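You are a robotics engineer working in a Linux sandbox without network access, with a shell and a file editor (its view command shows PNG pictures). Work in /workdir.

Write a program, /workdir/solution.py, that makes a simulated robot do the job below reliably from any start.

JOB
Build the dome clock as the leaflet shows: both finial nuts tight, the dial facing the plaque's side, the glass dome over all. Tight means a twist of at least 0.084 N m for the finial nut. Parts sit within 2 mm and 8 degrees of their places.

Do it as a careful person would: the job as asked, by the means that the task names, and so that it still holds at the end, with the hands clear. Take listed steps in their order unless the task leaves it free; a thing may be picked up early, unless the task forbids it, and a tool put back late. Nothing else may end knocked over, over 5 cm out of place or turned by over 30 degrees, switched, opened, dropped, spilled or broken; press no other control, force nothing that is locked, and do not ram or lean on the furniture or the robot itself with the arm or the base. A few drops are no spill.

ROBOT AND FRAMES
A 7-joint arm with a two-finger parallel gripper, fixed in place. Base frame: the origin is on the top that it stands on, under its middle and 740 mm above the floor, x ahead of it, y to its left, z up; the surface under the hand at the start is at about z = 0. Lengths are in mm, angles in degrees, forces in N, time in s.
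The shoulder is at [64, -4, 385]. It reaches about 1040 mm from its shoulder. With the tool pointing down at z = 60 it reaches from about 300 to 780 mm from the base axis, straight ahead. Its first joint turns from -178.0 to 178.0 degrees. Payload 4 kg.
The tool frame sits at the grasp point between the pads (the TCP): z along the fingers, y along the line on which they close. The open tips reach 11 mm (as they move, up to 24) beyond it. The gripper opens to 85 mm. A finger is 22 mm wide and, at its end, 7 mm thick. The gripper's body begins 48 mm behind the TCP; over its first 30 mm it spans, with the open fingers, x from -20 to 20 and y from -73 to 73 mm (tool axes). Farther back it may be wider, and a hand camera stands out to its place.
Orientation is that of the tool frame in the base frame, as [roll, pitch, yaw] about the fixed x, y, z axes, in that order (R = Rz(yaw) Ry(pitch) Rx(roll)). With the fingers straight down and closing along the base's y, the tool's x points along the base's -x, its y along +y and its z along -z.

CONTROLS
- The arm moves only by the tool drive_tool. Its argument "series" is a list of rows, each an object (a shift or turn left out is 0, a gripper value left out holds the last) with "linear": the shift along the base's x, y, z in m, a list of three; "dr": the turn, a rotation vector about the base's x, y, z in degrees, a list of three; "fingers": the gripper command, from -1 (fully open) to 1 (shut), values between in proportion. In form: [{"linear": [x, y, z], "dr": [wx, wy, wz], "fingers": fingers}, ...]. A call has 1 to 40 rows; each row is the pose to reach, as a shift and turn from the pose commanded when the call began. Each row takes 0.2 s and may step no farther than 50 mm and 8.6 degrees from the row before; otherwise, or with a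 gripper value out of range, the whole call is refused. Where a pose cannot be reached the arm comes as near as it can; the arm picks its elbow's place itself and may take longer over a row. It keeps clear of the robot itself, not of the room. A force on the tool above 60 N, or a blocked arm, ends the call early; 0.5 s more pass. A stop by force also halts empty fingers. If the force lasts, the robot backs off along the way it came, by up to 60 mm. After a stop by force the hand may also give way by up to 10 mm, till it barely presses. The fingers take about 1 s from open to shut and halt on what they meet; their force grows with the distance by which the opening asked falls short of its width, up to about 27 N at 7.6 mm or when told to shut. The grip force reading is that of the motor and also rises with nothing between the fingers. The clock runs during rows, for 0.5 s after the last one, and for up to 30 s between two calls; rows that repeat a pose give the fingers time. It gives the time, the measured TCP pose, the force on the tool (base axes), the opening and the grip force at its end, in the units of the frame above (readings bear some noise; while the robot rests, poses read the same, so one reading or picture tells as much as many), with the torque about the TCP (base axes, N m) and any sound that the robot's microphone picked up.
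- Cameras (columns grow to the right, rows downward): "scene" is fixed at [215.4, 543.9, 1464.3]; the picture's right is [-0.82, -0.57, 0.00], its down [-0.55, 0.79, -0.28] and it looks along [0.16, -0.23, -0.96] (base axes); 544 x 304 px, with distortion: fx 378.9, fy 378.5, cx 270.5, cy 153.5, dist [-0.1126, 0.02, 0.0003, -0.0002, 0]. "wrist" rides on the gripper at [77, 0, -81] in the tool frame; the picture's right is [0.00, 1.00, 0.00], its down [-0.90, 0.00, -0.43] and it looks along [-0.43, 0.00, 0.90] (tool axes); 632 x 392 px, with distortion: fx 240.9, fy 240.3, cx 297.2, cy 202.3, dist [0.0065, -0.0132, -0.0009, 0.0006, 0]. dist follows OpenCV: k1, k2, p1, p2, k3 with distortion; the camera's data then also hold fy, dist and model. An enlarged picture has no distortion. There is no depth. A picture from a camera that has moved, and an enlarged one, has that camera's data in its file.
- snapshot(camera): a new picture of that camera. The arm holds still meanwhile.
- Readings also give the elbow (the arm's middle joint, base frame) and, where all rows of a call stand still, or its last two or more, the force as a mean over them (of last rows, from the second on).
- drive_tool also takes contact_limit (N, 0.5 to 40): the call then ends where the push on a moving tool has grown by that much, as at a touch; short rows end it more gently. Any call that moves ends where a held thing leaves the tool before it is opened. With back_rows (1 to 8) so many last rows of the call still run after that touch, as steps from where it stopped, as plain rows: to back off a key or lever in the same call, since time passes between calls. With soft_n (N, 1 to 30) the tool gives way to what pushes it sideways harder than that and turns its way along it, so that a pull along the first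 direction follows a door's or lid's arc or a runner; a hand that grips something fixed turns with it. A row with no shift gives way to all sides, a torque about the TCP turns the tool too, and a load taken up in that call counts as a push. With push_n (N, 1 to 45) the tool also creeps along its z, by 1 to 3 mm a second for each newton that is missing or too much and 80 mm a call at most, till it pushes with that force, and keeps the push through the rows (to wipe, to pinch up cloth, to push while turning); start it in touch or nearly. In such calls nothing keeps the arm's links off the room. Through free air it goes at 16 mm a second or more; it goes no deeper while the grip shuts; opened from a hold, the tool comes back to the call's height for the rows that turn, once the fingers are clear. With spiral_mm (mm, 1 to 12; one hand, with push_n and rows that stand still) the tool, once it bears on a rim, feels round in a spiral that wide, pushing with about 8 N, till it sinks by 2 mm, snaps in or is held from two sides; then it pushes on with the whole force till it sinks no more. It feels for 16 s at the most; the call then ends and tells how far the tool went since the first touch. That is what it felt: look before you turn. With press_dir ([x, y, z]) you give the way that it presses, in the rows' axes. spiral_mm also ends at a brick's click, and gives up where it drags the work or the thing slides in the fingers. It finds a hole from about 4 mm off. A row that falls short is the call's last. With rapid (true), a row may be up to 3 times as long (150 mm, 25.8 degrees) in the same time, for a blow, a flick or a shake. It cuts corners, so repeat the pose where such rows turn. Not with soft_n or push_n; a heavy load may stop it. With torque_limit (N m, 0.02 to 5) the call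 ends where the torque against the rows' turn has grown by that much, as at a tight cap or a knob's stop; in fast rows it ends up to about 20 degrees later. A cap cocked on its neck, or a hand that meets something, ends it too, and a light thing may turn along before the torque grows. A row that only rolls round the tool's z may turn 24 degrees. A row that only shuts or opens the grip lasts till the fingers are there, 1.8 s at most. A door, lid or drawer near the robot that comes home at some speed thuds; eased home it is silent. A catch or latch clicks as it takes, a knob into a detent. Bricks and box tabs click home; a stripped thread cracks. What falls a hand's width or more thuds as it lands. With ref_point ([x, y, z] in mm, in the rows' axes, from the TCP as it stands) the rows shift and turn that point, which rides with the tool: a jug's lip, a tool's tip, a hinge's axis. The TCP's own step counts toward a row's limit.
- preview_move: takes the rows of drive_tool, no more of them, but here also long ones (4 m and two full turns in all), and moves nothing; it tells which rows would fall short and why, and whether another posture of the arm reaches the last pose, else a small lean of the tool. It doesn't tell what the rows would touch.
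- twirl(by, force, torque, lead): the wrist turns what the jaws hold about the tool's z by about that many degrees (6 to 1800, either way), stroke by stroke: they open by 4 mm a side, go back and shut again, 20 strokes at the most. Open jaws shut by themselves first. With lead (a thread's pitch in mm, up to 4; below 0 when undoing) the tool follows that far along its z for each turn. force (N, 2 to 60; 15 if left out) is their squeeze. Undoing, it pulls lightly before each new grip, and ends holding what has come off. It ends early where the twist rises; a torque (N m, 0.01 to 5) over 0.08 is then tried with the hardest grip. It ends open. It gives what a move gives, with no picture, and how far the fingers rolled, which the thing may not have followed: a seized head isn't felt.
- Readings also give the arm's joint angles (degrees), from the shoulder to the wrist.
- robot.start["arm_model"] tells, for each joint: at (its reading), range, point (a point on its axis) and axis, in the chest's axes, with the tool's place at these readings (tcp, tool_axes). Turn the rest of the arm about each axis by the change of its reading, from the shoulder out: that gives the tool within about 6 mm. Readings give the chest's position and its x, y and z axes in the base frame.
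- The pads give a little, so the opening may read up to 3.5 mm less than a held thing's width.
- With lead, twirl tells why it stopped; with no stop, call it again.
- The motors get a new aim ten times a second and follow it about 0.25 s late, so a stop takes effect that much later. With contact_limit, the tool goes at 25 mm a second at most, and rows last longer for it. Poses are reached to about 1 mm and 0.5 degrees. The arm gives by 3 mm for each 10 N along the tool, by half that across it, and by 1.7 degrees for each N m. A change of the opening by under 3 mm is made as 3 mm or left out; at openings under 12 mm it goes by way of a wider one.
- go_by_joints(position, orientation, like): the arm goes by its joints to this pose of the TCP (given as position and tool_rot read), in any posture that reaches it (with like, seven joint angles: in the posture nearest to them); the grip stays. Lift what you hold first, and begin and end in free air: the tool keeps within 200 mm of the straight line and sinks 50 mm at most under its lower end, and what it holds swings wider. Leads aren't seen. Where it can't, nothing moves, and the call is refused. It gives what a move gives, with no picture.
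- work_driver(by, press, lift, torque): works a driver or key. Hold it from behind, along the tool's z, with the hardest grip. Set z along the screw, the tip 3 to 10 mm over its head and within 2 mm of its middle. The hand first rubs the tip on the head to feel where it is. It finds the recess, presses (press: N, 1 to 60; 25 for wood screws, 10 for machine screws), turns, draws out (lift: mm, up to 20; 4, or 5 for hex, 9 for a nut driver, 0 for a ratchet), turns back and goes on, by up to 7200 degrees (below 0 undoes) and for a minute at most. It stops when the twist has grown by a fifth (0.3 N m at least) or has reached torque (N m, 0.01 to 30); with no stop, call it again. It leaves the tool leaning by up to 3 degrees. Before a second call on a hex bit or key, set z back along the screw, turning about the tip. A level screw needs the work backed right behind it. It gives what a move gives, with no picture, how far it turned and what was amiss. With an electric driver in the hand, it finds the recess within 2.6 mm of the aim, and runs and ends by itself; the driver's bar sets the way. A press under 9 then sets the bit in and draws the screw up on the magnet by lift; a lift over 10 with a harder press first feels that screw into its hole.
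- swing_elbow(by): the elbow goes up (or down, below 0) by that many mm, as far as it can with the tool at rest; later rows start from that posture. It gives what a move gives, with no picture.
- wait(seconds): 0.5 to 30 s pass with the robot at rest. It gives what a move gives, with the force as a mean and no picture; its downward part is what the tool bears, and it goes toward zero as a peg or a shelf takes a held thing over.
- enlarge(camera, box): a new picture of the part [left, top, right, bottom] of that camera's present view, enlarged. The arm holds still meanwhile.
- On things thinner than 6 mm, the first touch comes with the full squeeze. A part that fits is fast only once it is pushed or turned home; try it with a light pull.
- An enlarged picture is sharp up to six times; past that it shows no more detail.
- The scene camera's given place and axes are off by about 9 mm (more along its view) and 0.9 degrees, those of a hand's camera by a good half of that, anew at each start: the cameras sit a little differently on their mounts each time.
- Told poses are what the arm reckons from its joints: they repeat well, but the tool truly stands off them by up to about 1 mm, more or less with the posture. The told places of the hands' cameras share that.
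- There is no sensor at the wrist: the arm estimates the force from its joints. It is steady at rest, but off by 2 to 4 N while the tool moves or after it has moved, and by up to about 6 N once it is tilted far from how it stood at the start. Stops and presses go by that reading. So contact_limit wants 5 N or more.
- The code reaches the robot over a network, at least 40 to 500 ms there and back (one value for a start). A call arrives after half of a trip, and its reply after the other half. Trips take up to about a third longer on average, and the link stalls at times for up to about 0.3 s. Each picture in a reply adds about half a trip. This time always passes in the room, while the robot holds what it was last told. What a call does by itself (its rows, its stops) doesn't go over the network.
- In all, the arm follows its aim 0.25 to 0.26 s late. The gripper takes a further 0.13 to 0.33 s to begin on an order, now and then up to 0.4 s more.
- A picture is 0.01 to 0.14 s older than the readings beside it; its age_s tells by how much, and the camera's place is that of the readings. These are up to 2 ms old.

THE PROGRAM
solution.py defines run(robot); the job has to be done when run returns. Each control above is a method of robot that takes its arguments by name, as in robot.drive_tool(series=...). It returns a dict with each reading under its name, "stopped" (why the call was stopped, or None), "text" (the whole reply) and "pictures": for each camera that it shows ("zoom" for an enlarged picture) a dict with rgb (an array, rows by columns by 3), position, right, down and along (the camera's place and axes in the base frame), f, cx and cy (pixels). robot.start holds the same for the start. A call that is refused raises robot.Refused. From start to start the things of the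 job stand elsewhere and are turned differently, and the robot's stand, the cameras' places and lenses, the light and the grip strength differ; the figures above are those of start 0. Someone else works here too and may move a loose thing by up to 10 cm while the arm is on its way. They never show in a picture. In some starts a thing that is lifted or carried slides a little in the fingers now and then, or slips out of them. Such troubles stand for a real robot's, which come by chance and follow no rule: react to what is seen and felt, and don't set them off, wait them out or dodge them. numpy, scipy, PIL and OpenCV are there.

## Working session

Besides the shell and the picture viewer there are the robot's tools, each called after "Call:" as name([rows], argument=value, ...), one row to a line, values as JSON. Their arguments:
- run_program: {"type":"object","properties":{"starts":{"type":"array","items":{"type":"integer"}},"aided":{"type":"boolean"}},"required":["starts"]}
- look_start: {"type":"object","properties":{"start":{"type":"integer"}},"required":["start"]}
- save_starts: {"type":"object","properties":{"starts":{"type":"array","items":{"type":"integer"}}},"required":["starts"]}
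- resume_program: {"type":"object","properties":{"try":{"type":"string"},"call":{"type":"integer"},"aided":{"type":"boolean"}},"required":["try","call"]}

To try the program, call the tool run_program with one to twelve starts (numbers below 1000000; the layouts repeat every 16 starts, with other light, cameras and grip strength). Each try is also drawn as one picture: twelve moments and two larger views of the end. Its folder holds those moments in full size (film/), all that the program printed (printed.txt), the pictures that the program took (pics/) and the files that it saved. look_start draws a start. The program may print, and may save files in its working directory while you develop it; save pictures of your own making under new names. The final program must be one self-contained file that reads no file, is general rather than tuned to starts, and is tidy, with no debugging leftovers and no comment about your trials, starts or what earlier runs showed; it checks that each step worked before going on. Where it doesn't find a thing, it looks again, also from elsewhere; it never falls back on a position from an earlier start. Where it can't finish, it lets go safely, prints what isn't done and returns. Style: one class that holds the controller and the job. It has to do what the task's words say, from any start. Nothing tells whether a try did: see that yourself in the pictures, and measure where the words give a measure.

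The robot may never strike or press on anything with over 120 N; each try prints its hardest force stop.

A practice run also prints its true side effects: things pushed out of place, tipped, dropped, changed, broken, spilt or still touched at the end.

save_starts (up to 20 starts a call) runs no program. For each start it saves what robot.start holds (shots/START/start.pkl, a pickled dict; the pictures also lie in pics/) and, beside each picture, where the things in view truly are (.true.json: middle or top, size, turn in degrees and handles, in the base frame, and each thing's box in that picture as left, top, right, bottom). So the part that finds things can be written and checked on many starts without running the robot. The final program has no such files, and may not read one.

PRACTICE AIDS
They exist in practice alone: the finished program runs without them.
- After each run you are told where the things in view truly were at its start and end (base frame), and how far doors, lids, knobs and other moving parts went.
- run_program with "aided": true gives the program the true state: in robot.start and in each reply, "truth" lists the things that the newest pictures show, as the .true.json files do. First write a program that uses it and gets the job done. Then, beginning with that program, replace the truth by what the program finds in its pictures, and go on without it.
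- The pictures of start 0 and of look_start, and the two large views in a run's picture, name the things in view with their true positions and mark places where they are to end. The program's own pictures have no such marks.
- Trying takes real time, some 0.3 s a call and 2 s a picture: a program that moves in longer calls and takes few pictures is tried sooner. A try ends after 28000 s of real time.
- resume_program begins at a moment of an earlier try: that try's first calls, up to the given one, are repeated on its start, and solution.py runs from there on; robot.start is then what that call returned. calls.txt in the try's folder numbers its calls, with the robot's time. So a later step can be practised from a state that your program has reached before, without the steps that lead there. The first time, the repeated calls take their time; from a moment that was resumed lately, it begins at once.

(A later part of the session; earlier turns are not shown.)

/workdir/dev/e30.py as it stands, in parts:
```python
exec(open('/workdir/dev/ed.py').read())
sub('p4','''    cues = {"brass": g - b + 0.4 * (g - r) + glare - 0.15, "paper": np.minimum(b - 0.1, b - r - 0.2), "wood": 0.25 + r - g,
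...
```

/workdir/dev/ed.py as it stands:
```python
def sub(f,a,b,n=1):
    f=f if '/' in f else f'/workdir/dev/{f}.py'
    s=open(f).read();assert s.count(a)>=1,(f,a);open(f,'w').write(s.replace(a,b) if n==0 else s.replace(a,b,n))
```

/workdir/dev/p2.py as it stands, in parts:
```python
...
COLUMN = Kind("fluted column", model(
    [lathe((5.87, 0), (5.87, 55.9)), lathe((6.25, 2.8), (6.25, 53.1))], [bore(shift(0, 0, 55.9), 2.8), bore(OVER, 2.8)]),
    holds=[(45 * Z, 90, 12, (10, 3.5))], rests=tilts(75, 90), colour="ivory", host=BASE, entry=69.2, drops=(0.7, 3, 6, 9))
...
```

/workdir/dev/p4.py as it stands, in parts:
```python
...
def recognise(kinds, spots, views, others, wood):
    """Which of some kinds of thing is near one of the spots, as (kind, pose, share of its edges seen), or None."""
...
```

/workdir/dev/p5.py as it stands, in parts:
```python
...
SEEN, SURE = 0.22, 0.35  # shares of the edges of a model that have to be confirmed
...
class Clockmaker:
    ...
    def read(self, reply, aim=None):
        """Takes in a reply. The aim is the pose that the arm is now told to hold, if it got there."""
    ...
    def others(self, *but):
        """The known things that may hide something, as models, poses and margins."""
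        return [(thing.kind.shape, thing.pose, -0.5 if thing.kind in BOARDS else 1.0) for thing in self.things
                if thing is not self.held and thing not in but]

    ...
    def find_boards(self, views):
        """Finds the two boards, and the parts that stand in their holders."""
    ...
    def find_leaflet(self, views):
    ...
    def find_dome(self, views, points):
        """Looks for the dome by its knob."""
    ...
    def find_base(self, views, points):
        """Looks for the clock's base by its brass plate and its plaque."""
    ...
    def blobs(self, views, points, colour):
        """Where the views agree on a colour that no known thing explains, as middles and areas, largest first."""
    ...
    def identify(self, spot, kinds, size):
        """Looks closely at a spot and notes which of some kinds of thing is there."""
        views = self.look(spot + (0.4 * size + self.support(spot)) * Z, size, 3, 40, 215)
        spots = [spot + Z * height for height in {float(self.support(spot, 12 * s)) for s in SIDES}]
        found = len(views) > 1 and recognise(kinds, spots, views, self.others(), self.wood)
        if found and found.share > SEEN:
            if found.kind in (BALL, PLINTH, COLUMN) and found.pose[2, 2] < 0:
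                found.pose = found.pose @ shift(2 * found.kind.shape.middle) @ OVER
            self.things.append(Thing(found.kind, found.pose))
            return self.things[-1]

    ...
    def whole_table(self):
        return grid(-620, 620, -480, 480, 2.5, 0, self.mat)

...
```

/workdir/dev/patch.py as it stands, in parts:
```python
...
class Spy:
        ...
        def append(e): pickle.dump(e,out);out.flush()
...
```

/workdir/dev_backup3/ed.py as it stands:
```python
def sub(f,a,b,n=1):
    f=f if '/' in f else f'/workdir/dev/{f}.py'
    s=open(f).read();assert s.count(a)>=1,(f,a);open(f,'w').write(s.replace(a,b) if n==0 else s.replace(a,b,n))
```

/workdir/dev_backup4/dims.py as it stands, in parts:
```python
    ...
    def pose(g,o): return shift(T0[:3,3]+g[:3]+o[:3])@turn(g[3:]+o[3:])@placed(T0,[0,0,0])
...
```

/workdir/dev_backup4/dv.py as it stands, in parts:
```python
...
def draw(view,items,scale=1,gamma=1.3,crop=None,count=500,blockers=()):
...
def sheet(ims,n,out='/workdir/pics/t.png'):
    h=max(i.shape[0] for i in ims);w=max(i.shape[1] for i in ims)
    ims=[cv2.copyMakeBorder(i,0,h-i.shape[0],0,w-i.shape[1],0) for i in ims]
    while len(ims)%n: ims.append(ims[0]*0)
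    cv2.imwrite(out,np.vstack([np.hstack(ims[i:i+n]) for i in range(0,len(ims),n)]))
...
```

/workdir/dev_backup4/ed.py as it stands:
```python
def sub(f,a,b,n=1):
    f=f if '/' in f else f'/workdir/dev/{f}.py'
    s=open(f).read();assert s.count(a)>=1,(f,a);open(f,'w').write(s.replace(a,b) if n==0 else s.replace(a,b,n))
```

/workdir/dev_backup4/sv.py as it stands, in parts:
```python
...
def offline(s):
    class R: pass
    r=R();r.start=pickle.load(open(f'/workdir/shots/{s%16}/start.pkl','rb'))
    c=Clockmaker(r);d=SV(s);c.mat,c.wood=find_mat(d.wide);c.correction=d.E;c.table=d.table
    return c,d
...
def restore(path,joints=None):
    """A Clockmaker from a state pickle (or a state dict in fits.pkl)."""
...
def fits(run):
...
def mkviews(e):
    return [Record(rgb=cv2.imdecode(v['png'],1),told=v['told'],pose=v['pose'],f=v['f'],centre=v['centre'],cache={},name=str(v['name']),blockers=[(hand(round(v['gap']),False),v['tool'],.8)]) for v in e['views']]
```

View /workdir/pics/t.png

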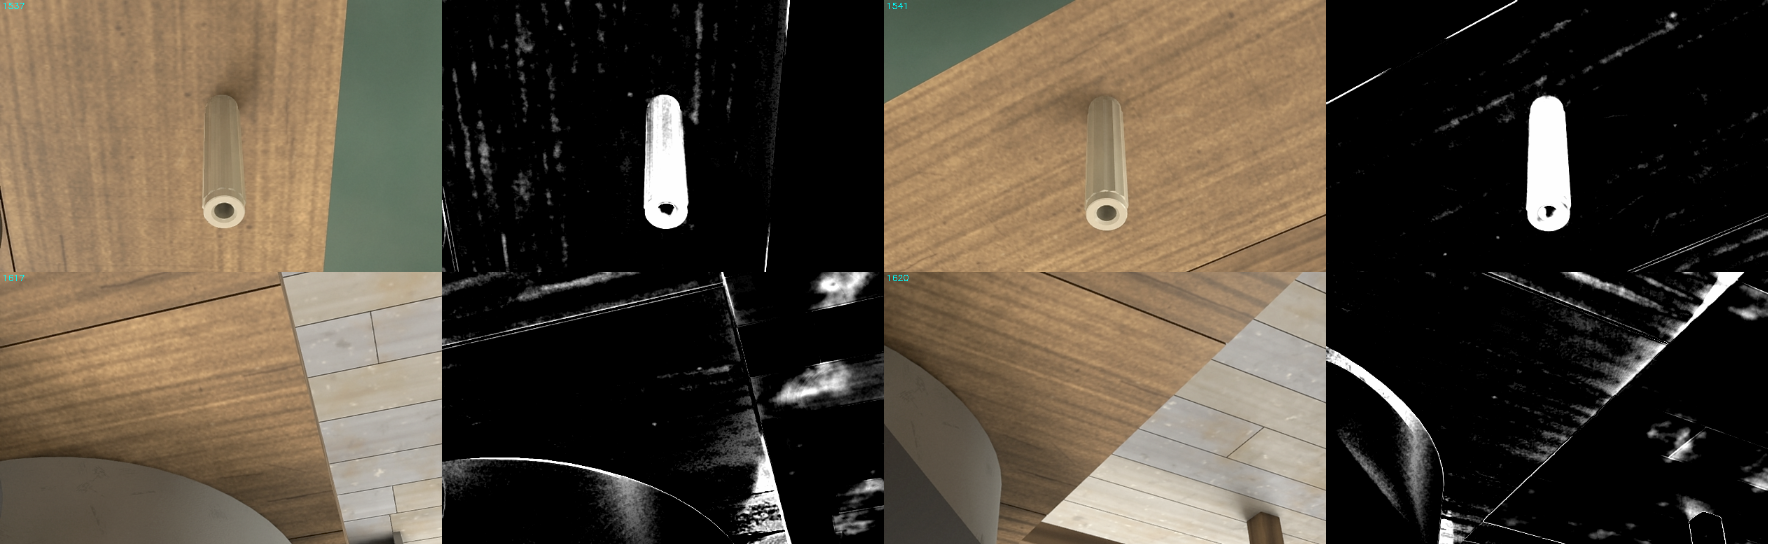

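```bash
cd /workdir; cat > dev/t44.py <<'E'
exec(open('/workdir/dev/sv.py').read())
L=fits('026_start110')
for e in L:
    if 1545<e['n']<1660 and e['who']=='recognise':
        c=restore(e['state']);r=recognise([COLUMN],e['spots'],mkviews(e),c.others(),c.wood)
        print(e['n'],r and (r.pose[:3,3],r.pose[2,2],r.share))
for s in (16,17,18,19,20,21,22,23,24,25):
    try: c,d=offline(s)
    except Exception as x: print(s,x);continue
    c.table=np.array(c.table);
    if c.table.shape!=(2,2): c.table=np.percentile((c.table - c.mat[:2, 3]) @ c.mat[:2, :2], [0.3, 99.7], axis=0)
    V=d.wide[2:]+d.views;c.find_leaflet(V);c.find_base(V,c.whole_table());c.find_boards(V);c.find_dome(V,c.whole_table())
    cols=[t for t in c.things if t.kind is COLUMN]
    for t in cols: c.things.remove(t)
    t0=time.time();B=c.blobs(V,c.whole_table(),'ivory')
    print(s,[t.pose[:2,3].round() for t in cols],len(B),[(b[0][:2].round(),b[1]) for b in B[:8]],round(time.time()-t0,1))
E
python3 dev/t44.py
```

```text
1547 (array([419.92, 260.15,  -0.38]), np.float64(0.9999771917779438), np.float64(0.507233664326515))
1625 None
1639 None
1653 None
16 [array([668., 271.]), array([615., 218.])] 31 [(array([625., 223.]), np.float64(506.2500000000083)), (array([677., 276.]), np.float64(500.0000000000082)), (array([441., 238.]), np.float64(406.25000000000665)), (array([484., 369.]), np.float64(356.2500000000058)), (array([191.,  57.]), np.float64(343.7500000000056)), (array([408., 192.]), np.float64(325.0000000000053)), (array([716., 284.]), np.float64(325.0000000000053)), (array([346., -98.]), np.float64(256.2500000000042))] 0.8
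17 [array([671., 340.]), array([617., 287.])] 32 [(array([637., 217.]), np.float64(1725.0000000000282)), (array([680., 345.]), np.float64(656.2500000000107)), (array([626., 292.]), np.float64(625.0000000000102)), (array([ 264., -114.]), np.float64(568.7500000000093)), (array([715., 347.]), np.float64(443.7500000000073)), (array([-100.,  234.]), np.float64(312.5000000000051)), (array([317.,  -5.]), np.float64(300.0000000000049)), (array([568., 508.]), np.float64(281.2500000000046))] 0.8
18 [array([423., 645.]), array([412., 571.])] 30 [(array([431., 668.]), np.float64(1200.0)), (array([418., 583.]), np.float64(781.25)), (array([439., 519.]), np.float64(531.25)), (array([428., 151.]), np.float64(518.75)), (array([-101.,  916.]), np.float64(431.25)), (array([442., 180.]), np.float64(406.25)), (array([334.,  39.]), np.float64(400.0)), (array([205., 119.]), np.float64(318.75))] 0.8
19 [array([759., 300.]), array([708., 245.])] 30 [(array([720., 252.]), np.float64(650.0000000000106)), (array([768., 305.]), np.float64(543.7500000000089)), (array([802., 309.]), np.float64(393.7500000000064)), (array([286., 269.]), np.float64(293.7500000000048)), (array([621., 444.]), np.float64(293.7500000000048)), (array([619., 466.]), np.float64(262.50000000000426)), (array([  -4., -163.]), np.float64(250.0000000000041)), (array([573., 393.]), np.float64(250.0000000000041))] 0.8
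20 [array([744., 190.]), array([690., 137.])] 22 [(array([701., 141.]), np.float64(518.7499999999781)), (array([ 496., -110.]), np.float64(499.99999999997885)), (array([754., 194.]), np.float64(493.7499999999791)), (array([ 498., -130.]), np.float64(337.49999999998573)), (array([791., 206.]), np.float64(274.99999999998835)), (array([272., -13.]), np.float64(249.99999999998943)), (array([639., 360.]), np.float64(237.49999999998994)), (array([ 428., -172.]), np.float64(224.99999999999048))] 0.8
21 [array([741., 259.]), array([706., 193.])] 29 [(array([736., 204.]), np.float64(1612.5000000000264)), (array([747., 262.]), np.float64(525.0000000000085)), (array([783., 284.]), np.float64(331.2500000000054)), (array([581., 790.]), np.float64(306.250000000005)), (array([591., 389.]), np.float64(287.5000000000047)), (array([244.,  -6.]), np.float64(275.0000000000045)), (array([ 247., -211.]), np.float64(268.7500000000044)), (array([ 389., -157.]), np.float64(193.75000000000315))] 0.8
22 [array([775., 238.]), array([722., 184.])] 28 [(array([733., 190.]), np.float64(681.2500000000111)), (array([784., 242.]), np.float64(643.7500000000106)), (array([821., 248.]), np.float64(350.00000000000574)), (array([647., 791.]), np.float64(300.0000000000049)), (array([668., 406.]), np.float64(293.7500000000048)), (array([597., 343.]), np.float64(281.2500000000046)), (array([385., -92.]), np.float64(243.75000000000398)), (array([  53., -213.]), np.float64(218.75000000000358))] 0.8
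23 [array([668., 271.]), array([615., 218.])] 26 [(array([500., 384.]), np.float64(1112.5000000000182)), (array([169., 256.]), np.float64(868.7500000000142)), (array([389., -70.]), np.float64(706.2500000000116)), (array([679., 278.]), np.float64(643.7500000000106)), (array([625., 223.]), np.float64(568.7500000000093)), (array([200.,  58.]), np.float64(306.250000000005)), (array([548., 825.]), np.float64(287.5000000000047)), (array([534., 279.]), np.float64(212.50000000000347))] 0.8
24 [array([668., 131.]), array([615.,  78.])] 29 [(array([519., 263.]), np.float64(931.2500000000152)), (array([625.,  82.]), np.float64(593.7500000000097)), (array([678., 135.]), np.float64(568.7500000000093)), (array([  35., -152.]), np.float64(450.00000000000733)), (array([ -61., -305.]), np.float64(393.7500000000064)), (array([ 186., -203.]), np.float64(325.0000000000053)), (array([183., -78.]), np.float64(300.0000000000049)), (array([738., 113.]), np.float64(268.7500000000044))] 0.8
25 [array([730., 357.]), array([683., 299.])] 23 [(array([561., 471.]), np.float64(2193.750000000036)), (array([-37., 228.]), np.float64(1037.500000000017)), (array([400., -34.]), np.float64(668.7500000000109)), (array([695., 306.]), np.float64(631.2500000000103)), (array([738., 363.]), np.float64(518.7500000000085)), (array([229., 109.]), np.float64(262.50000000000426)), (array([776., 375.]), np.float64(250.0000000000041)), (array([595., 350.]), np.float64(218.75000000000358))] 0.8
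```

```bash
cd /workdir; cat > dev/e31.py <<'E'
exec(open('/workdir/dev/ed.py').read())
sub('p5','        if found and found.share > SEEN:\n','        if found and found.share > (SURE - 0.04 if found.kind is COLUMN else SEEN):\n')
E
python3 dev/e31.py; cat dev/mk.sh; bash dev/mk.sh
```

```text
#!/bin/bash
# usage: mk.sh [state.pkl] [extra.py]
cd /workdir; { cat dev/p1.py dev/p2.py dev/p3.py dev/p4.py dev/p4b.py dev/p5.py dev/p6.py dev/p7.py dev/patch.py; echo "RESUME='$1'"; [ -n "$2" ] && cat $2; } > solution.py; python3 -m py_compile solution.py
OMP_NUM_THREADS=1 python3 dev/smoke.py
```

Call:
run_program(starts=[112,115,118,119,120,122,125,127], aided=true)

```text
start 112: the program ran to its end; ended at 3330 s after 1621 calls; force stops 0; side effects: none; picture: runs/027_start112/film.png
truly, at the start (base frame, mm): dome clock base middle [486.0, 109.0, 50.0], turned -45.0 degrees; guard cup middle [626.0, 142.0, 7.0], turned 10.0 degrees; pendulum carrier middle [629.0, 357.0, 38.0], turned 113.0 degrees; pendulum ball middle [706.0, 404.0, 8.0], turned -39.0 degrees; pendulum ball middle [370.0, 238.0, 8.0], turned 60.0 degrees; pendulum ball middle [523.0, 470.0, 8.0], turned 22.0 degrees; pendulum ball middle [471.0, 386.0, 8.0], turned 162.0 degrees; column plinth middle [440.0, 239.0, 5.0], turned 80.0 degrees; fluted column middle [668.0, 272.0, 37.0], turned -135.0 degrees; column plinth middle [407.0, 194.0, 5.0], turned 137.0 degrees; fluted column middle [615.0, 219.0, 37.0], turned -135.0 degrees; clock platform middle [295.0, 51.0, 25.0], turned -135.0 degrees; dome clock movement middle [300.0, 298.0, 27.0], turned -152.0 degrees; glass dome middle [304.0, -209.0, 89.0], turned -170.0 degrees; finial nut middle [453.0, -45.0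, 7.0], turned -30.0 degrees; pendulum parts board middle [576.0, 301.0, 13.0], turned -135.0 degrees
truly, at the end (base frame, mm): dome clock base middle [484.0, 110.0, 50.0], turned -44.0 degrees; guard cup middle [485.0, 111.0, 27.0], turned 13.0 degrees; pendulum carrier middle [485.0, 111.0, 54.0], turned 45.0 degrees; pendulum ball middle [507.0, 111.0, 44.0], turned -92.0 degrees; pendulum ball middle [485.0, 133.0, 44.0], turned 135.0 degrees; pendulum ball middle [463.0, 111.0, 44.0], turned 179.0 degrees; column plinth middle [457.0, 138.0, 25.0], turned 58.0 degrees; fluted column middle [457.0, 138.0, 58.0], turned -134.0 degrees; column plinth middle [513.0, 84.0, 25.0], turned 33.0 degrees; clock platform middle [485.0, 111.0, 91.0], turned 136.0 degrees; dome clock movement middle [483.0, 110.0, 117.0], turned -44.0 degrees; dial crest middle [484.0, 111.0, 146.0], turned 136.0 degrees; glass dome middle [485.0, 112.0, 103.0], turned -110.0 degrees; finial nut middle [513.0, 84.0, 102.0], turned -49.0 degrees; finial nut middle [457.0, 138.0, 102.0], turned -45.0 degrees; leaflet middle [635.0, -41.0, 133.0], turned -135.0 degrees
A mishap: the pendulum ball slipped out of the fingers.
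The clock is built.
MB 262 calls 1621 cpu 298

start 115: the program ran to its end; ended at 3981 s after 1822 calls; force stops 0; side effects: none; picture: runs/027_start115/film.png
truly, at the start (base frame, mm): dome clock base middle [509.0, 156.0, 50.0], turned -135.0 degrees; guard cup middle [664.0, 113.0, 7.0], turned 167.0 degrees; pendulum carrier middle [455.0, 252.0, 29.0], turned -54.0 degrees; pendulum ball middle [450.0, 318.0, 8.0], turned 164.0 degrees; pendulum ball middle [756.0, 441.0, 8.0], turned -71.0 degrees; pendulum ball middle [710.0, 151.0, 8.0], turned -7.0 degrees; pendulum ball middle [690.0, 268.0, 17.0], turned 154.0 degrees; column plinth middle [412.0, 485.0, 5.0], turned -125.0 degrees; fluted column middle [760.0, 300.0, 37.0], turned -133.0 degrees; column plinth middle [536.0, 38.0, 5.0], turned -47.0 degrees; fluted column middle [709.0, 246.0, 37.0], turned -133.0 degrees; clock platform middle [356.0, 40.0, 25.0], turned -140.0 degrees; dome clock movement middle [294.0, 272.0, 27.0], turned 11.0 degrees; dial crest middle [362.0, -34.0, 27.0], turned -140.0 degrees; glass dome middle [262.0, -114.0, 89.0], turned -113.0 degrees; finial nut middle [389.0, -93.0, 16.0], turned 47.0 degrees
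truly, at the end (base frame, mm): dome clock base middle [509.0, 157.0, 50.0], turned -135.0 degrees; pendulum carrier middle [511.0, 156.0, 54.0], turned -46.0 degrees; pendulum ball middle [510.0, 134.0, 44.0], turned 88.0 degrees; pendulum ball middle [511.0, 178.0, 44.0], turned 58.0 degrees; pendulum ball middle [533.0, 156.0, 44.0], turned -89.0 degrees; column plinth middle [537.0, 184.0, 25.0], turned 142.0 degrees; fluted column middle [538.0, 184.0, 58.0], turned 17.0 degrees; clock platform middle [510.0, 156.0, 91.0], turned -135.0 degrees; dome clock movement middle [509.0, 158.0, 117.0], turned -135.0 degrees; dial crest middle [511.0, 156.0, 146.0], turned -135.0 degrees; glass dome middle [510.0, 157.0, 103.0], turned -68.0 degrees; finial nut middle [538.0, 184.0, 102.0], turned -177.0 degrees; leaflet middle [706.0, -41.0, 133.0], turned -135.0 degrees; movement parts board middle [376.0, 17.0, 11.0], turned -140.0 degrees; pendulum parts board middle [667.0, 326.0, 13.0], turned -133.0 degrees
A mishap: the pendulum ball slipped out of the fingers.
A mishap: the column plinth slipped out of the fingers.
A mishap: the column plinth does not go on.
A mishap: the movement does not go on.
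The clock is built.
MB 260 calls 1822 cpu 303

start 118: the program ran to its end; ended at 8631 s after 4780 calls; force stops 0; side effects: none; picture: runs/027_start118/film.png
truly, at the start (base frame, mm): dome clock base middle [566.0, 101.0, 50.0], turned -134.0 degrees; guard cup middle [719.0, 129.0, 11.0], turned -43.0 degrees; pendulum carrier middle [518.0, 354.0, 29.0], turned 139.0 degrees; pendulum ball middle [776.0, 391.0, 8.0], turned 124.0 degrees; pendulum ball middle [764.0, 353.0, 8.0], turned -13.0 degrees; pendulum ball middle [530.0, 340.0, 8.0], turned 45.0 degrees; pendulum ball middle [627.0, 432.0, 8.0], turned 117.0 degrees; column plinth middle [653.0, 271.0, 14.0], turned -10.0 degrees; fluted column middle [774.0, 237.0, 37.0], turned -135.0 degrees; column plinth middle [450.0, 363.0, 5.0], turned 168.0 degrees; fluted column middle [721.0, 184.0, 37.0], turned -135.0 degrees; clock platform middle [325.0, 52.0, 25.0], turned -131.0 degrees; dome clock movement middle [680.0, 59.0, 27.0], turned -21.0 degrees; dial crest middle [341.0, -20.0, 27.0], turned -131.0 degrees; glass dome middle [241.0, -147.0, 89.0], turned -40.0 degrees; finial nut middle [475.0, 295.0, 7.0], turned -122.0 degrees
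truly, at the end (base frame, mm): dome clock base middle [566.0, 101.0, 50.0], turned -134.0 degrees; guard cup middle [567.0, 100.0, 27.0], turned 73.0 degrees; pendulum carrier middle [567.0, 100.0, 54.0], turned 136.0 degrees; pendulum ball middle [545.0, 99.0, 44.0], turned 121.0 degrees; pendulum ball middle [567.0, 122.0, 44.0], turned 92.0 degrees; pendulum ball middle [568.0, 79.0, 44.0], turned -106.0 degrees; pendulum ball middle [589.0, 101.0, 44.0], turned 86.0 degrees; column plinth middle [540.0, 73.0, 25.0], turned -37.0 degrees; fluted column middle [540.0, 73.0, 58.0], turned -140.0 degrees; column plinth middle [594.0, 128.0, 25.0], turned 149.0 degrees; fluted column middle [611.0, 104.0, 48.0], turned -116.0 degrees; clock platform middle [325.0, 52.0, 25.0], turned -131.0 degrees; dome clock movement middle [680.0, 59.0, 27.0], turned -21.0 degrees; dial crest middle [341.0, -20.0, 27.0], turned -131.0 degrees; glass dome middle [241.0, -147.0, 89.0], turned -40.0 degrees; finial nut middle [475.0, 295.0, 7.0], turned -122.0 degrees
A mishap: the pendulum ball slipped out of the fingers.
A mishap: the fluted column slipped out of the fingers.
A mishap: no fluted column was found.
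A mishap: no fluted column was found.
A mishap: no fluted column was found.
A mishap: no fluted column was found.
A mishap: no fluted column was found.
A mishap: no fluted column was found.
A mishap: no fluted column was found.
A mishap: no fluted column was found.
A mishap: no fluted column was found.
A mishap: no fluted column was found.
A mishap: no fluted column was found.
A mishap: no fluted column was found.
Not fitted: fluted column, platform, finial nut, finial nut, movement, crest, glass dome.
MB 260 calls 4780 cpu 582

start 119: the program ran to its end; ended at 2533 s after 1278 calls; force stops 0; side effects: none; picture: runs/027_start119/film.png
truly, at the start (base frame, mm): dome clock base middle [473.0, 149.0, 50.0], turned -134.0 degrees; guard cup middle [716.0, 288.0, 16.0], turned -80.0 degrees; pendulum carrier middle [517.0, 480.0, 29.0], turned 50.0 degrees; pendulum ball middle [571.0, 274.0, 17.0], turned -88.0 degrees; pendulum ball middle [499.0, 421.0, 8.0], turned -160.0 degrees; pendulum ball middle [658.0, 391.0, 8.0], turned 50.0 degrees; pendulum ball middle [303.0, 265.0, 8.0], turned -170.0 degrees; column plinth middle [648.0, 430.0, 5.0], turned 144.0 degrees; fluted column middle [668.0, 272.0, 37.0], turned -135.0 degrees; column plinth middle [749.0, 203.0, 5.0], turned -153.0 degrees; fluted column middle [615.0, 219.0, 37.0], turned -135.0 degrees; clock platform middle [305.0, 49.0, 25.0], turned -136.0 degrees; dome clock movement middle [172.0, 259.0, 27.0], turned 43.0 degrees; dial crest middle [315.0, -25.0, 27.0], turned -136.0 degrees; glass dome middle [196.0, -125.0, 89.0], turned 152.0 degrees; finial nut middle [311.0, 196.0, 7.0], turned -108.0 degrees
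truly, at the end (base frame, mm): dome clock base middle [473.0, 149.0, 50.0], turned -134.0 degrees; guard cup middle [474.0, 148.0, 27.0], turned -78.0 degrees; pendulum carrier middle [474.0, 148.0, 54.0], turned 47.0 degrees; pendulum ball middle [475.0, 126.0, 44.0], turned -45.0 degrees; pendulum ball middle [496.0, 149.0, 44.0], turned 136.0 degrees; pendulum ball middle [452.0, 147.0, 44.0], turned -44.0 degrees; pendulum ball middle [474.0, 170.0, 44.0], turned -44.0 degrees; column plinth middle [501.0, 176.0, 25.0], turned 135.0 degrees; fluted column middle [501.0, 177.0, 58.0], turned -131.0 degrees; column plinth middle [447.0, 120.0, 25.0], turned -148.0 degrees; fluted column middle [447.0, 120.0, 58.0], turned -139.0 degrees; clock platform middle [474.0, 148.0, 91.0], turned -134.0 degrees; dome clock movement middle [473.0, 150.0, 117.0], turned -134.0 degrees; dial crest middle [475.0, 148.0, 146.0], turned -134.0 degrees; glass dome middle [474.0, 148.0, 103.0], turned -148.0 degrees; finial nut middle [501.0, 176.0, 102.0], turned 100.0 degrees
A mishap: the finial nut slipped out of the fingers.
The clock is built.
MB 270 calls 1278 cpu 223

start 120: the program ran to its end; ended at 3619 s after 1429 calls; force stops 0; side effects: none; picture: runs/027_start120/film.png
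truly, at the start (base frame, mm): dome clock base middle [368.0, 58.0, 50.0], turned 134.0 degrees; guard cup middle [435.0, -56.0, 7.0], turned 99.0 degrees; pendulum carrier middle [689.0, 220.0, 27.0], turned 68.0 degrees; pendulum ball middle [605.0, 136.0, 17.0], turned -143.0 degrees; pendulum ball middle [482.0, -3.0, 8.0], turned 17.0 degrees; pendulum ball middle [501.0, 209.0, 17.0], turned 14.0 degrees; pendulum ball middle [723.0, 122.0, 8.0], turned -165.0 degrees; column plinth middle [346.0, 223.0, 5.0], turned 122.0 degrees; fluted column middle [668.0, 131.0, 37.0], turned -135.0 degrees; column plinth middle [738.0, 53.0, 5.0], turned -127.0 degrees; fluted column middle [615.0, 78.0, 37.0], turned -135.0 degrees; clock platform middle [286.0, -88.0, 25.0], turned -135.0 degrees; dome clock movement middle [395.0, -230.0, 27.0], turned 56.0 degrees; dial crest middle [298.0, -162.0, 27.0], turned -135.0 degrees; glass dome middle [141.0, -224.0, 89.0], turned 119.0 degrees; finial nut middle [299.0, 129.0, 7.0], turned -80.0 degrees
truly, at the end (base frame, mm): dome clock base middle [368.0, 58.0, 50.0], turned 135.0 degrees; guard cup middle [368.0, 58.0, 27.0], turned 146.0 degrees; pendulum carrier middle [368.0, 58.0, 54.0], turned 134.0 degrees; pendulum ball middle [367.0, 37.0, 44.0], turned -178.0 degrees; pendulum ball middle [346.0, 59.0, 44.0], turned 64.0 degrees; pendulum ball middle [390.0, 58.0, 44.0], turned -17.0 degrees; pendulum ball middle [368.0, 80.0, 44.0], turned -132.0 degrees; column plinth middle [340.0, 85.0, 25.0], turned 169.0 degrees; fluted column middle [395.0, 30.0, 58.0], turned -145.0 degrees; column plinth middle [395.0, 30.0, 25.0], turned -43.0 degrees; fluted column middle [340.0, 85.0, 58.0], turned -74.0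 degrees; clock platform middle [368.0, 57.0, 91.0], turned 135.0 degrees; dome clock movement middle [369.0, 59.0, 117.0], turned 135.0 degrees; dial crest middle [367.0, 57.0, 146.0], turned -45.0 degrees; glass dome middle [367.0, 58.0, 103.0], turned -166.0 degrees; finial nut middle [395.0, 30.0, 102.0], turned 88.0 degrees
A mishap: the pendulum ball cannot be put in place as it is held.
A mishap: the pendulum ball cannot be put in place as it is held.
A mishap: the pendulum ball cannot be put in place as it is held.
The clock is built.
MB 261 calls 1429 cpu 306

start 122: the program ran to its end; ended at 2664 s after 1247 calls; force stops 0; side effects: none; picture: runs/027_start122/film.png
truly, at the start (base frame, mm): dome clock base middle [486.0, 269.0, 50.0], turned 0.0 degrees; guard cup middle [89.0, 344.0, 7.0], turned -58.0 degrees; pendulum carrier middle [534.0, 160.0, 29.0], turned -151.0 degrees; pendulum ball middle [318.0, 283.0, 17.0], turned 62.0 degrees; pendulum ball middle [478.0, 357.0, 8.0], turned 73.0 degrees; pendulum ball middle [376.0, 412.0, 17.0], turned 16.0 degrees; column plinth middle [368.0, 73.0, 5.0], turned 117.0 degrees; fluted column middle [246.0, 417.0, 37.0], turned -8.0 degrees; column plinth middle [278.0, 140.0, 5.0], turned 21.0 degrees; fluted column middle [320.0, 407.0, 37.0], turned -8.0 degrees; clock platform middle [663.0, 232.0, 25.0], turned 0.0 degrees; dome clock movement middle [736.0, 168.0, 36.0], turned -4.0 degrees; dial crest middle [707.0, 292.0, 27.0], turned 0.0 degrees; glass dome middle [855.0, 197.0, 89.0], turned 31.0 degrees; finial nut middle [685.0, 420.0, 7.0], turned -150.0 degrees; finial nut middle [575.0, 386.0, 7.0], turned 16.0 degrees
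truly, at the end (base frame, mm): dome clock base middle [485.0, 268.0, 50.0], turned 0.0 degrees; guard cup middle [485.0, 268.0, 27.0], turned -118.0 degrees; pendulum carrier middle [485.0, 268.0, 54.0], turned -180.0 degrees; pendulum ball middle [470.0, 284.0, 44.0], turned -3.0 degrees; pendulum ball middle [501.0, 253.0, 44.0], turned -114.0 degrees; pendulum ball middle [501.0, 284.0, 44.0], turned 92.0 degrees; pendulum ball middle [470.0, 253.0, 44.0], turned -109.0 degrees; fluted column middle [446.0, 269.0, 58.0], turned -37.0 degrees; column plinth middle [524.0, 269.0, 25.0], turned -28.0 degrees; fluted column middle [524.0, 269.0, 58.0], turned -27.0 degrees; clock platform middle [485.0, 269.0, 91.0], turned 0.0 degrees; dome clock movement middle [485.0, 267.0, 117.0], turned 0.0 degrees; dial crest middle [485.0, 269.0, 146.0], turned 0.0 degrees; glass dome middle [485.0, 268.0, 103.0], turned 45.0 degrees; finial nut middle [446.0, 269.0, 102.0], turned -172.0 degrees; finial nut middle [524.0, 269.0, 102.0], turned -172.0 degrees
The clock is built.
MB 265 calls 1247 cpu 250

start 125: the program ran to its end; ended at 2833 s after 1274 calls; force stops 0; side effects: none; picture: runs/027_start125/film.png
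truly, at the start (base frame, mm): dome clock base middle [470.0, 214.0, 50.0], turned -4.0 degrees; guard cup middle [367.0, -43.0, 7.0], turned 6.0 degrees; pendulum carrier middle [506.0, 324.0, 29.0], turned -94.0 degrees; pendulum ball middle [294.0, 234.0, 17.0], turned 86.0 degrees; pendulum ball middle [171.0, 133.0, 8.0], turned 115.0 degrees; pendulum ball middle [272.0, 321.0, 8.0], turned 53.0 degrees; pendulum ball middle [468.0, 107.0, 8.0], turned -162.0 degrees; column plinth middle [513.0, 7.0, 5.0], turned 45.0 degrees; fluted column middle [235.0, 280.0, 37.0], turned 0.0 degrees; column plinth middle [241.0, 458.0, 5.0], turned 127.0 degrees; fluted column middle [310.0, 280.0, 37.0], turned 0.0 degrees; clock platform middle [667.0, 171.0, 25.0], turned 2.0 degrees; dome clock movement middle [665.0, -18.0, 27.0], turned -13.0 degrees; dial crest middle [710.0, 232.0, 27.0], turned 2.0 degrees; glass dome middle [824.0, 207.0, 89.0], turned 8.0 degrees; finial nut middle [454.0, 5.0, 7.0], turned 18.0 degrees
truly, at the end (base frame, mm): dome clock base middle [469.0, 214.0, 50.0], turned -4.0 degrees; guard cup middle [469.0, 214.0, 27.0], turned 110.0 degrees; pendulum carrier middle [469.0, 214.0, 54.0], turned -95.0 degrees; pendulum ball middle [455.0, 231.0, 44.0], turned -16.0 degrees; pendulum ball middle [485.0, 228.0, 44.0], turned -91.0 degrees; column plinth middle [508.0, 212.0, 25.0], turned 44.0 degrees; fluted column middle [430.0, 217.0, 58.0], turned -26.0 degrees; column plinth middle [430.0, 218.0, 25.0], turned -34.0 degrees; fluted column middle [508.0, 212.0, 58.0], turned -25.0 degrees; clock platform middle [469.0, 215.0, 91.0], turned -4.0 degrees; dome clock movement middle [469.0, 213.0, 117.0], turned -4.0 degrees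; dial crest middle [469.0, 215.0, 146.0], turned -4.0 degrees; glass dome middle [469.0, 215.0, 103.0], turned -136.0 degrees; finial nut middle [508.0, 212.0, 102.0], turned 121.0 degrees; finial nut middle [430.0, 217.0, 102.0], turned -39.0 degrees; leaflet middle [501.0, 471.0, 133.0], turned 0.0 degrees
The clock is built.
MB 261 calls 1274 cpu 229

start 127: the program ran to its end; ended at 2756 s after 1379 calls; force stops 0; side effects: none; picture: runs/027_start127/film.png
truly, at the start (base frame, mm): dome clock base middle [455.0, 37.0, 50.0], turned -131.0 degrees; guard cup middle [660.0, 72.0, 7.0], turned -49.0 degrees; pendulum carrier middle [579.0, 267.0, 36.0], turned -2.0 degrees; pendulum ball middle [557.0, 380.0, 8.0], turned 106.0 degrees; pendulum ball middle [499.0, 168.0, 8.0], turned 46.0 degrees; pendulum ball middle [579.0, -2.0, 8.0], turned 80.0 degrees; pendulum ball middle [587.0, -48.0, 8.0], turned 49.0 degrees; column plinth middle [524.0, -34.0, 5.0], turned 80.0 degrees; fluted column middle [679.0, 239.0, 37.0], turned -119.0 degrees; column plinth middle [506.0, 258.0, 14.0], turned 67.0 degrees; fluted column middle [642.0, 174.0, 37.0], turned -119.0 degrees; clock platform middle [322.0, -53.0, 25.0], turned -135.0 degrees; dome clock movement middle [363.0, 182.0, 27.0], turned -168.0 degrees; dial crest middle [333.0, -127.0, 27.0], turned -135.0 degrees; glass dome middle [228.0, -219.0, 89.0], turned 61.0 degrees; finial nut middle [381.0, -257.0, 7.0], turned -6.0 degrees
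truly, at the end (base frame, mm): dome clock base middle [455.0, 38.0, 50.0], turned -132.0 degrees; pendulum ball middle [434.0, 37.0, 44.0], turned 161.0 degrees; pendulum ball middle [478.0, 39.0, 44.0], turned 15.0 degrees; pendulum ball middle [457.0, 16.0, 44.0], turned 51.0 degrees; column plinth middle [430.0, 9.0, 25.0], turned 57.0 degrees; fluted column middle [482.0, 67.0, 58.0], turned -132.0 degrees; fluted column middle [430.0, 8.0, 58.0], turned -138.0 degrees; clock platform middle [456.0, 38.0, 91.0], turned -132.0 degrees; dome clock movement middle [454.0, 39.0, 117.0], turned -132.0 degrees; dial crest middle [456.0, 37.0, 146.0], turned -132.0 degrees; glass dome middle [456.0, 37.0, 103.0], turned 121.0 degrees; finial nut middle [430.0, 8.0, 102.0], turned -96.0 degrees; movement parts board middle [343.0, -74.0, 11.0], turned -135.0 degrees; leaflet middle [662.0, -158.0, 133.0], turned -134.0 degrees; pendulum parts board middle [583.0, 242.0, 13.0], turned -119.0 degrees
A mishap: the guard cup slipped out of the fingers.
A mishap: the pendulum ball cannot be put in place as it is held.
A mishap: the finial nut slipped out of the fingers.
The clock is built.
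MB 260 calls 1379 cpu 242
```

```bash
cd /workdir; cat dev/lg; ls runs/027_start118; cat runs/027_start119/printed.txt | head; for s in 112 115 119 120 122 125 127; do echo "== $s"; grep -c 'twirl' runs/027_start$s/log.txt; grep -h 'STOP' runs/027_start$s/log.txt | sed 's/.*STOP//' | cut -c1-90 | sort | uniq -c; grep -c DETOUR runs/027_start$s/log.txt; grep -c SETBACK runs/027_start$s/log.txt; grep FINGERS runs/027_start$s/log.txt; done
```

```text
#!/bin/bash
# lg run from to [regex] [width]
awk -F'[][]' -v a=$2 -v b=$3 '$2>=a && $2<=b' /workdir/runs/$1*/log.txt | grep -v 'off aim\|TEXT' | grep -E "${4:-.}" | sed -e 's/, / /g; s/\.[0-9]\([] ]\)/\1/g; s/  */ /g; s/{.contact_limit.: /L/; s/; the commanded.*//; s/ t [0-9.]*//; s/pendulum //; s/stopped in row/row/; s/the force on the tool changed by as much as was asked/touch/' | cut -c1-${5:-150}
calls.txt
film
film.png
fits.pkl
log.txt
pics
printed.txt
solution.py
state_1278.pkl
state_1293.pkl
state_1307.pkl
state_1569.pkl
state_1581.pkl
state_1854.pkl
state_1866.pkl
state_201.pkl
state_2140.pkl
state_2151.pkl
state_217.pkl
state_2446.pkl
state_2458.pkl
state_258.pkl
state_2729.pkl
state_274.pkl
state_2741.pkl
state_292.pkl
state_3021.pkl
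state_3033.pkl
state_310.pkl
state_325.pkl
state_3327.pkl
state_3339.pkl
state_344.pkl
state_3599.pkl
state_3611.pkl
state_3889.pkl
state_3899.pkl
state_405.pkl
state_4189.pkl
state_4202.pkl
state_429.pkl
state_4480.pkl
state_4492.pkl
state_483.pkl
state_501.pkl
state_515.pkl
state_537.pkl
state_595.pkl
state_611.pkl
state_625.pkl
state_646.pkl
state_699.pkl
state_717.pkl
state_731.pkl
state_778.pkl
state_801.pkl
state_855.pkl
state_871.pkl
state_914.pkl
state_929.pkl
state_943.pkl
state_957.pkl
state_972.pkl
state_973.pkl
A mishap: the finial nut slipped out of the fingers.
The clock is built.
MB 270 calls 1278 cpu 223
== 112
34
      2  stopped in row 10: the force on the tool changed by as much as was asked; the commanded p
      1  stopped in row 11: the force on the tool changed by as much as was asked; the commanded p
      1  the held thing left the tool; the commanded pose is now the measured one
      4  the twist at the wrist rose to the torque asked for
3
1
[64]   FINGERS [ 0.03  0.   -0.21]
== 115
33
      3  stopped in row 10: the force on the tool changed by as much as was asked; the commanded p
      1  stopped in row 6: the force on the tool changed by as much as was asked; the commanded po
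      1  stopped in row 7: the force on the tool changed by as much as was asked; the commanded po
      2  stopped in row 8: the force on the tool changed by as much as was asked; the commanded po
      2  stopped in row 9: the force on the tool changed by as much as was asked; the commanded po
      1  the held thing left the tool; the commanded pose is now the measured one
      1  the held thing left the tool; the commanded pose is now the measured one heard=thud
      4  the twist at the wrist rose to the torque asked for
2
0
[68]   FINGERS [ 0.15 -0.    0.38]
== 119
33
      2  stopped in row 10: the force on the tool changed by as much as was asked; the commanded p
      1  stopped in row 11: the force on the tool changed by as much as was asked; the commanded p
      1  the held thing left the tool; the commanded pose is now the measured one
      4  the twist at the wrist rose to the torque asked for
4
4
[65]   FINGERS [0.16 0.   0.02]
== 120
33
      2  stopped in row 10: the force on the tool changed by as much as was asked; the commanded p
      1  stopped in row 9: the force on the tool changed by as much as was asked; the commanded po
      4  the twist at the wrist rose to the torque asked for
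13
0
[66]   FINGERS [ 0.13  0.   -0.17]
== 122
32
      1  stopped in row 6: the force on the tool changed by as much as was asked; the commanded po
      4  the twist at the wrist rose to the torque asked for
4
0
[65]   FINGERS [0.17 0.   0.33]
== 125
32
      1  stopped in row 21: the force on the tool changed by as much as was asked; the commanded p
      4  the twist at the wrist rose to the torque asked for
8
0
[65]   FINGERS [-0.07  0.   -0.28]
== 127
32
      2  stopped in row 10: the force on the tool changed by as much as was asked; the commanded p
      2  stopped in row 7: the held thing left the tool; the commanded pose is now the measured on
      4  the twist at the wrist rose to the torque asked for
11
0
[66]   FINGERS [0.29 0.   0.26]
```

```bash
cd /workdir; grep -n 'TROUBLE\|NEWPOS\|== assemble\|STRANDED' runs/027_start118/log.txt | cut -c1-170 | head -70
```

```text
146:[201] == assemble guard cup cpu 43
168:[221]   NEWPOS guard cup [339. 340. 273.] tilt 2 nearest old 507 tool [746. 182. 218.]
172:[224]   NEWPOS guard cup [340. 340.   7.] tilt 0 nearest old 266 tool [342. 325.  23.]
208:[259]   NEWPOS guard cup [567. 100. 120.] tilt 0 nearest old 189 tool [339. 340.  50.]
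228:[271]   NEWPOS guard cup [567. 100.  27.] tilt 0 nearest old 93 tool [567. 101.  49.]
234:[274] == assemble pendulum carrier cpu 51
276:[307]   NEWPOS pendulum carrier [567. 100.  54.] tilt 0 nearest old 259 tool [568. 100.  88.]
282:[310] == assemble pendulum ball cpu 53
303:[329]   NEWPOS pendulum ball [342. 339.   8.] tilt 80 nearest old 188 tool [340. 340.  28.]
383:[411]   NEWPOS pendulum ball [339. 359.   8.] tilt 0 nearest old 20 tool [342. 343.  23.]
473:[498]   NEWPOS pendulum ball [568.  79.  44.] tilt 0 nearest old 266 tool [574.  73.  69.]
479:[501] == assemble pendulum ball cpu 97
573:[596]   NEWPOS pendulum ball [569. 122. 122.] tilt 0 nearest old 89 tool [334. 337.  50.]
593:[608]   NEWPOS pendulum ball [567. 122.  44.] tilt 0 nearest old 43 tool [562. 128.  69.]
599:[611] == assemble pendulum ball cpu 125
687:[701]   NEWPOS pendulum ball [589. 100. 122.] tilt 0 nearest old 29 tool [340. 364. 101.]
708:[714]   NEWPOS pendulum ball [589. 100.  44.] tilt 0 nearest old 29 tool [592. 104.  68.]
714:[717] == assemble pendulum ball cpu 157
730:[731] !! TROUBLE in pick the pendulum ball slipped out of the fingers
731:[731] !! TROUBLE in assemble the pendulum ball slipped out of the fingers
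733:[731] == assemble pendulum ball cpu 163
850:[856]   NEWPOS pendulum ball [545.  99. 123.] tilt 0 nearest old 33 tool [339. 358.  49.]
870:[868]   NEWPOS pendulum ball [545.  99.  44.] tilt 0 nearest old 30 tool [543.  97.  69.]
876:[871] == assemble column plinth cpu 189
939:[926]   NEWPOS column plinth [540.  73.  25.] tilt 0 nearest old 228 tool [538.  70.  53.]
945:[929] == assemble column plinth cpu 197
978:[954]   NEWPOS column plinth [594. 128.  25.] tilt 0 nearest old 77 tool [596. 133.  52.]
984:[957] == assemble fluted column cpu 203
1004:[973] !! TROUBLE in insert the fluted column slipped out of the fingers
1005:[973] !! TROUBLE in assemble the fluted column slipped out of the fingers
1007:[973] == assemble fluted column cpu 205
1009:[974]   NEWPOS fluted column [611. 104.  48.] tilt 0 nearest old 136 tool [594.  95. 176.]
1267:[1290]   NEWPOS fluted column [540.  73.  58.] tilt 0 nearest old 78 tool [539.  73.  90.]
1273:[1293] == assemble fluted column cpu 241
1489:[1569] !! TROUBLE in assemble no fluted column was found
1491:[1569] == assemble fluted column cpu 269
1715:[1854] !! TROUBLE in assemble no fluted column was found
1717:[1854] == assemble fluted column cpu 298
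1942:[2140] !! TROUBLE in assemble no fluted column was found
1944:[2140] == assemble fluted column cpu 322
2185:[2446] !! TROUBLE in assemble no fluted column was found
2187:[2446] == assemble fluted column cpu 351
2408:[2729] !! TROUBLE in assemble no fluted column was found
2410:[2729] == assemble fluted column cpu 380
2641:[3021] !! TROUBLE in assemble no fluted column was found
2643:[3021] == assemble fluted column cpu 410
2886:[3327] !! TROUBLE in assemble no fluted column was found
2888:[3327] == assemble fluted column cpu 439
3101:[3599] !! TROUBLE in assemble no fluted column was found
3103:[3599] == assemble fluted column cpu 465
3331:[3889] !! TROUBLE in assemble no fluted column was found
3333:[3889] == assemble fluted column cpu 489
3571:[4189] !! TROUBLE in assemble no fluted column was found
3573:[4189] == assemble fluted column cpu 519
3803:[4480] !! TROUBLE in assemble no fluted column was found
3805:[4480] == assemble fluted column cpu 550
4041:[4779] !! TROUBLE in assemble no fluted column was found
```

```bash
cd /workdir; dev/lg 027_start118 957 1010 . 190; grep END runs/027_start118/log.txt | head -20; cat > /tmp/a.py <<'E'
exec(open('/workdir/dev/sv.py').read())
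import os
P=sorted(glob.glob('/workdir/runs/027_start118/pics/*.png'));print(len(P),[os.path.basename(p) for p in P[:3]],os.path.basename(P[-1]))
L=fits('027_start118');ims=[]
for e in L:
    if 973<e['n']<1300 and len(ims)<6 and e['who']=='refit' and (not ims or e['n']!=last):
        last=e['n']
        for v in mkviews(e)[:4]: ims.append(draw(v,[],1))
sheet(ims[:6],3)
E
python3 /tmp/a.py
```

```text
[957] fit refit column plinth [957] d [-0.09 0.09 -0.47] w [ 0.96 -0.81 0. ] share 0.59 len 69
[957] SEATED column plinth True [-0.16 0. -0.47] [ 0.96 -0.81 0. ]
[957] == assemble fluted column cpu 203
[957] == pick fluted column [720.87 185.28 9.02] tilt 0 c17 pitch0 hold[-0. 0. 59] gap21 lean-0/-0 cpu 204
[958] . drive 5 [596 133 137] [179 -1 -120] F [-1 -0 -0] g 25 q [16 50 2 81 -2 50 -133]
[959] . drive 1 [596 133 137] [179 -1 -120] F [-1 -0 -0] g 20 q [16 50 2 81 -2 50 -133]
[960] . go_by 0 [721 185 118] [179 0 -135] F [-1 -0 1] g 20 q [16 69 1 42 -1 70 -150]
[961] . drive 3 [721 185 92] [179 0 -135] F [-2 0 0] g 20 q [16 70 1 42 -2 67 -150]
[962] . drive 3 [720 185 108] [-179 -0 -135] F [-1 0 0] g 20 q [16 69 2 42 -2 69 -150]
[963] . drive 4 [689 217 108] [-179 -0 -135] F [-0 -0 1] g 20 q [20 66 2 50 -2 64 -153]
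[965] . drive 4 [721 185 108] [-180 -0 -135] F [-2 1 1] g 20 q [16 69 2 42 -2 69 -150]
[966] . drive 3 [721 185 93] [-180 -0 -135] F [-1 1 1] g 20 q [16 71 0 42 0 67 -150]
[967] fit refit fluted column [964 967] d [-0.01 -0.04 -0.28] w [ 0. -0.01 -0. ] share 0.47 len 70
[968] . drive 5 L7} [721 185 83] [-180 -0 -135] F [-1 0 2] g 20 q [16 71 0 42 0 66 -150]
[969] . drive 8 L7} [721 185 67] [-180 -0 -135] F [-0 -0 1] g 20 q [16 73 1 42 0 65 -150]
[970] . drive 1 [721 185 68] [-179 -0 -135] F [-0 -0 1] g 11 q [16 73 1 42 0 65 -150]
[971] . drive 8 [721 184 90] [-180 -0 -135] F [-1 1 -1] g 11 q [16 71 1 42 -1 67 -150]
[972] fit settle fluted column [972] d [-0.57 -0.17 -0.19] w [ 0.04 -0.48 0. ] share 0.48 len 47
[972] == insert fluted column cpu 204
[973] . go_by 0 [593 94 175] [-180 0 -135] F [-1 0 0] g 0 q [10 45 0 84 0 51 -145] STOP the held thing left the tool
[973] !! TROUBLE in insert the fluted column slipped out of the fingers
[973] !! TROUBLE in assemble the fluted column slipped out of the fingers
[973] == recover cpu 205
[973] == assemble fluted column cpu 205
[973] == search cpu 205
[974] NEWPOS fluted column [611. 104. 48.] tilt 0 nearest old 136 tool [594. 95. 176.]
[974] . drive 1 [594 95 175] [-180 0 -135] F [-1 0 0] g 84 q [10 45 0 84 0 51 -145]
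[975] . go_by 0 [518 20 270] [-179 -9 -135] F [-1 0 -0] g 84 q [8 33 2 88 6 67 -144]
[976] . drive 3 [518 20 269] [-179 -10 -135] F [-1 1 -0] g 84 q [8 33 2 88 6 67 -144]
[978] . go_by 0 [584 13 268] [-179 -8 -97] F [-1 0 0] g 84 q [7 37 2 81 7 64 -106]
[979] . go_by 0 [646 3 270] [-179 -10 -60] F [-3 0 -0] g 84 q [5 41 1 74 10 62 -69]
[980] . drive 3 [646 3 270] [-179 -10 -60] F [-3 0 0] g 84 q [5 41 1 74 10 62 -69]
[982] . go_by 0 [673 61 268] [180 -8 -22] F [-1 -0 -0] g 84 q [8 43 1 69 4 61 -32]
[983] . go_by 0 [695 122 269] [-179 -9 15] F [-1 0 0] g 84 q [10 45 -1 64 -1 60 5]
[984] . drive 3 [695 122 269] [-179 -9 15] F [-1 0 0] g 84 q [10 45 -1 64 -1 60 5]
[986] . go_by 0 [645 164 269] [180 -8 52] F [0 -0 0] g 84 q [12 42 -2 70 -5 61 41]
[987] . go_by 0 [593 201 269] [179 -9 89] F [0 -0 1] g 84 q [16 40 1 76 -11 62 80]
[988] . drive 3 [593 201 269] [179 -9 89] F [0 -0 1] g 84 q [16 40 1 76 -11 62 80]
[989] == survey cpu 206
[990] . drive 5 [593 201 320] [179 -9 89] F [-0 0 -0] g 84 q [16 37 1 71 -11 70 78]
[991] . go_by 0 [592 197 323] [-173 -4 34] F [-0 1 0] g 84 q [17 37 1 69 -9 72 21]
[992] . go_by 0 [592 193 328] [-175 2 -22] F [-1 2 0] g 84 q [18 37 2 68 -6 73 -37]
[993] . go_by 0 [592 189 334] [-179 2 -78] F [-2 1 0] g 84 q [19 37 1 67 -3 75 -95]
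[994] . go_by 0 [592 184 339] [-180 0 -134] F [-2 1 -0] g 84 q [19 38 0 65 0 77 -154]
[995] . drive 3 [592 184 339] [-180 0 -134] F [-2 1 -0] g 84 q [19 38 0 65 0 77 -154]
[1000] . go_by 0 [603 240 340] [179 0 -90] F [-1 -0 0] g 84 q [24 42 0 56 0 82 -114]
[1001] . go_by 0 [604 297 340] [179 -0 -45] F [-1 0 0] g 84 q [29 47 0 47 0 86 -73]
[1002] . drive 3 [604 296 340] [179 -0 -45] F [-1 0 0] g 84 q [29 47 0 47 0 86 -74]
[1007] . go_by 0 [486 148 340] [180 -0 -45] F [0 1 0] g 84 q [19 23 0 90 0 67 -64]
[1008] . drive 3 [486 149 339] [179 0 -45] F [0 1 0] g 84 q [19 23 0 90 0 67 -64]
[4780] END dome clock base [566.0, 101.0, 50.0] -134.0 0
[4780] END guard cup [567.0, 100.0, 27.0] 73.0 0
[4780] END pendulum carrier [567.0, 100.0, 54.0] 136.0 0
[4780] END pendulum ball [545.0, 99.0, 44.0] 121.0 0
[4780] END pendulum ball [567.0, 122.0, 44.0] 92.0 0
[4780] END pendulum ball [568.0, 79.0, 44.0] -106.0 0
[4780] END pendulum ball [589.0, 101.0, 44.0] 86.0 0
[4780] END column plinth [540.0, 73.0, 25.0] -37.0 0
[4780] END fluted column [540.0, 73.0, 58.0] -140.0 0
[4780] END column plinth [594.0, 128.0, 25.0] 149.0 0
[4780] END fluted column [611.0, 104.0, 48.0] -116.0 0
[4780] END clock platform [325.0, 52.0, 25.0] -131.0 0
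[4780] END dome clock movement [680.0, 59.0, 27.0] -21.0 0
[4780] END dial crest [341.0, -20.0, 27.0] -131.0 0
[4780] END glass dome [241.0, -147.0, 89.0] -40.0 0
[4780] END finial nut [475.0, 295.0, 7.0] -122.0 90
1420 ['000_scene.png', '000_wrist.png', '001_zoom.png'] 998_zoom.png
```

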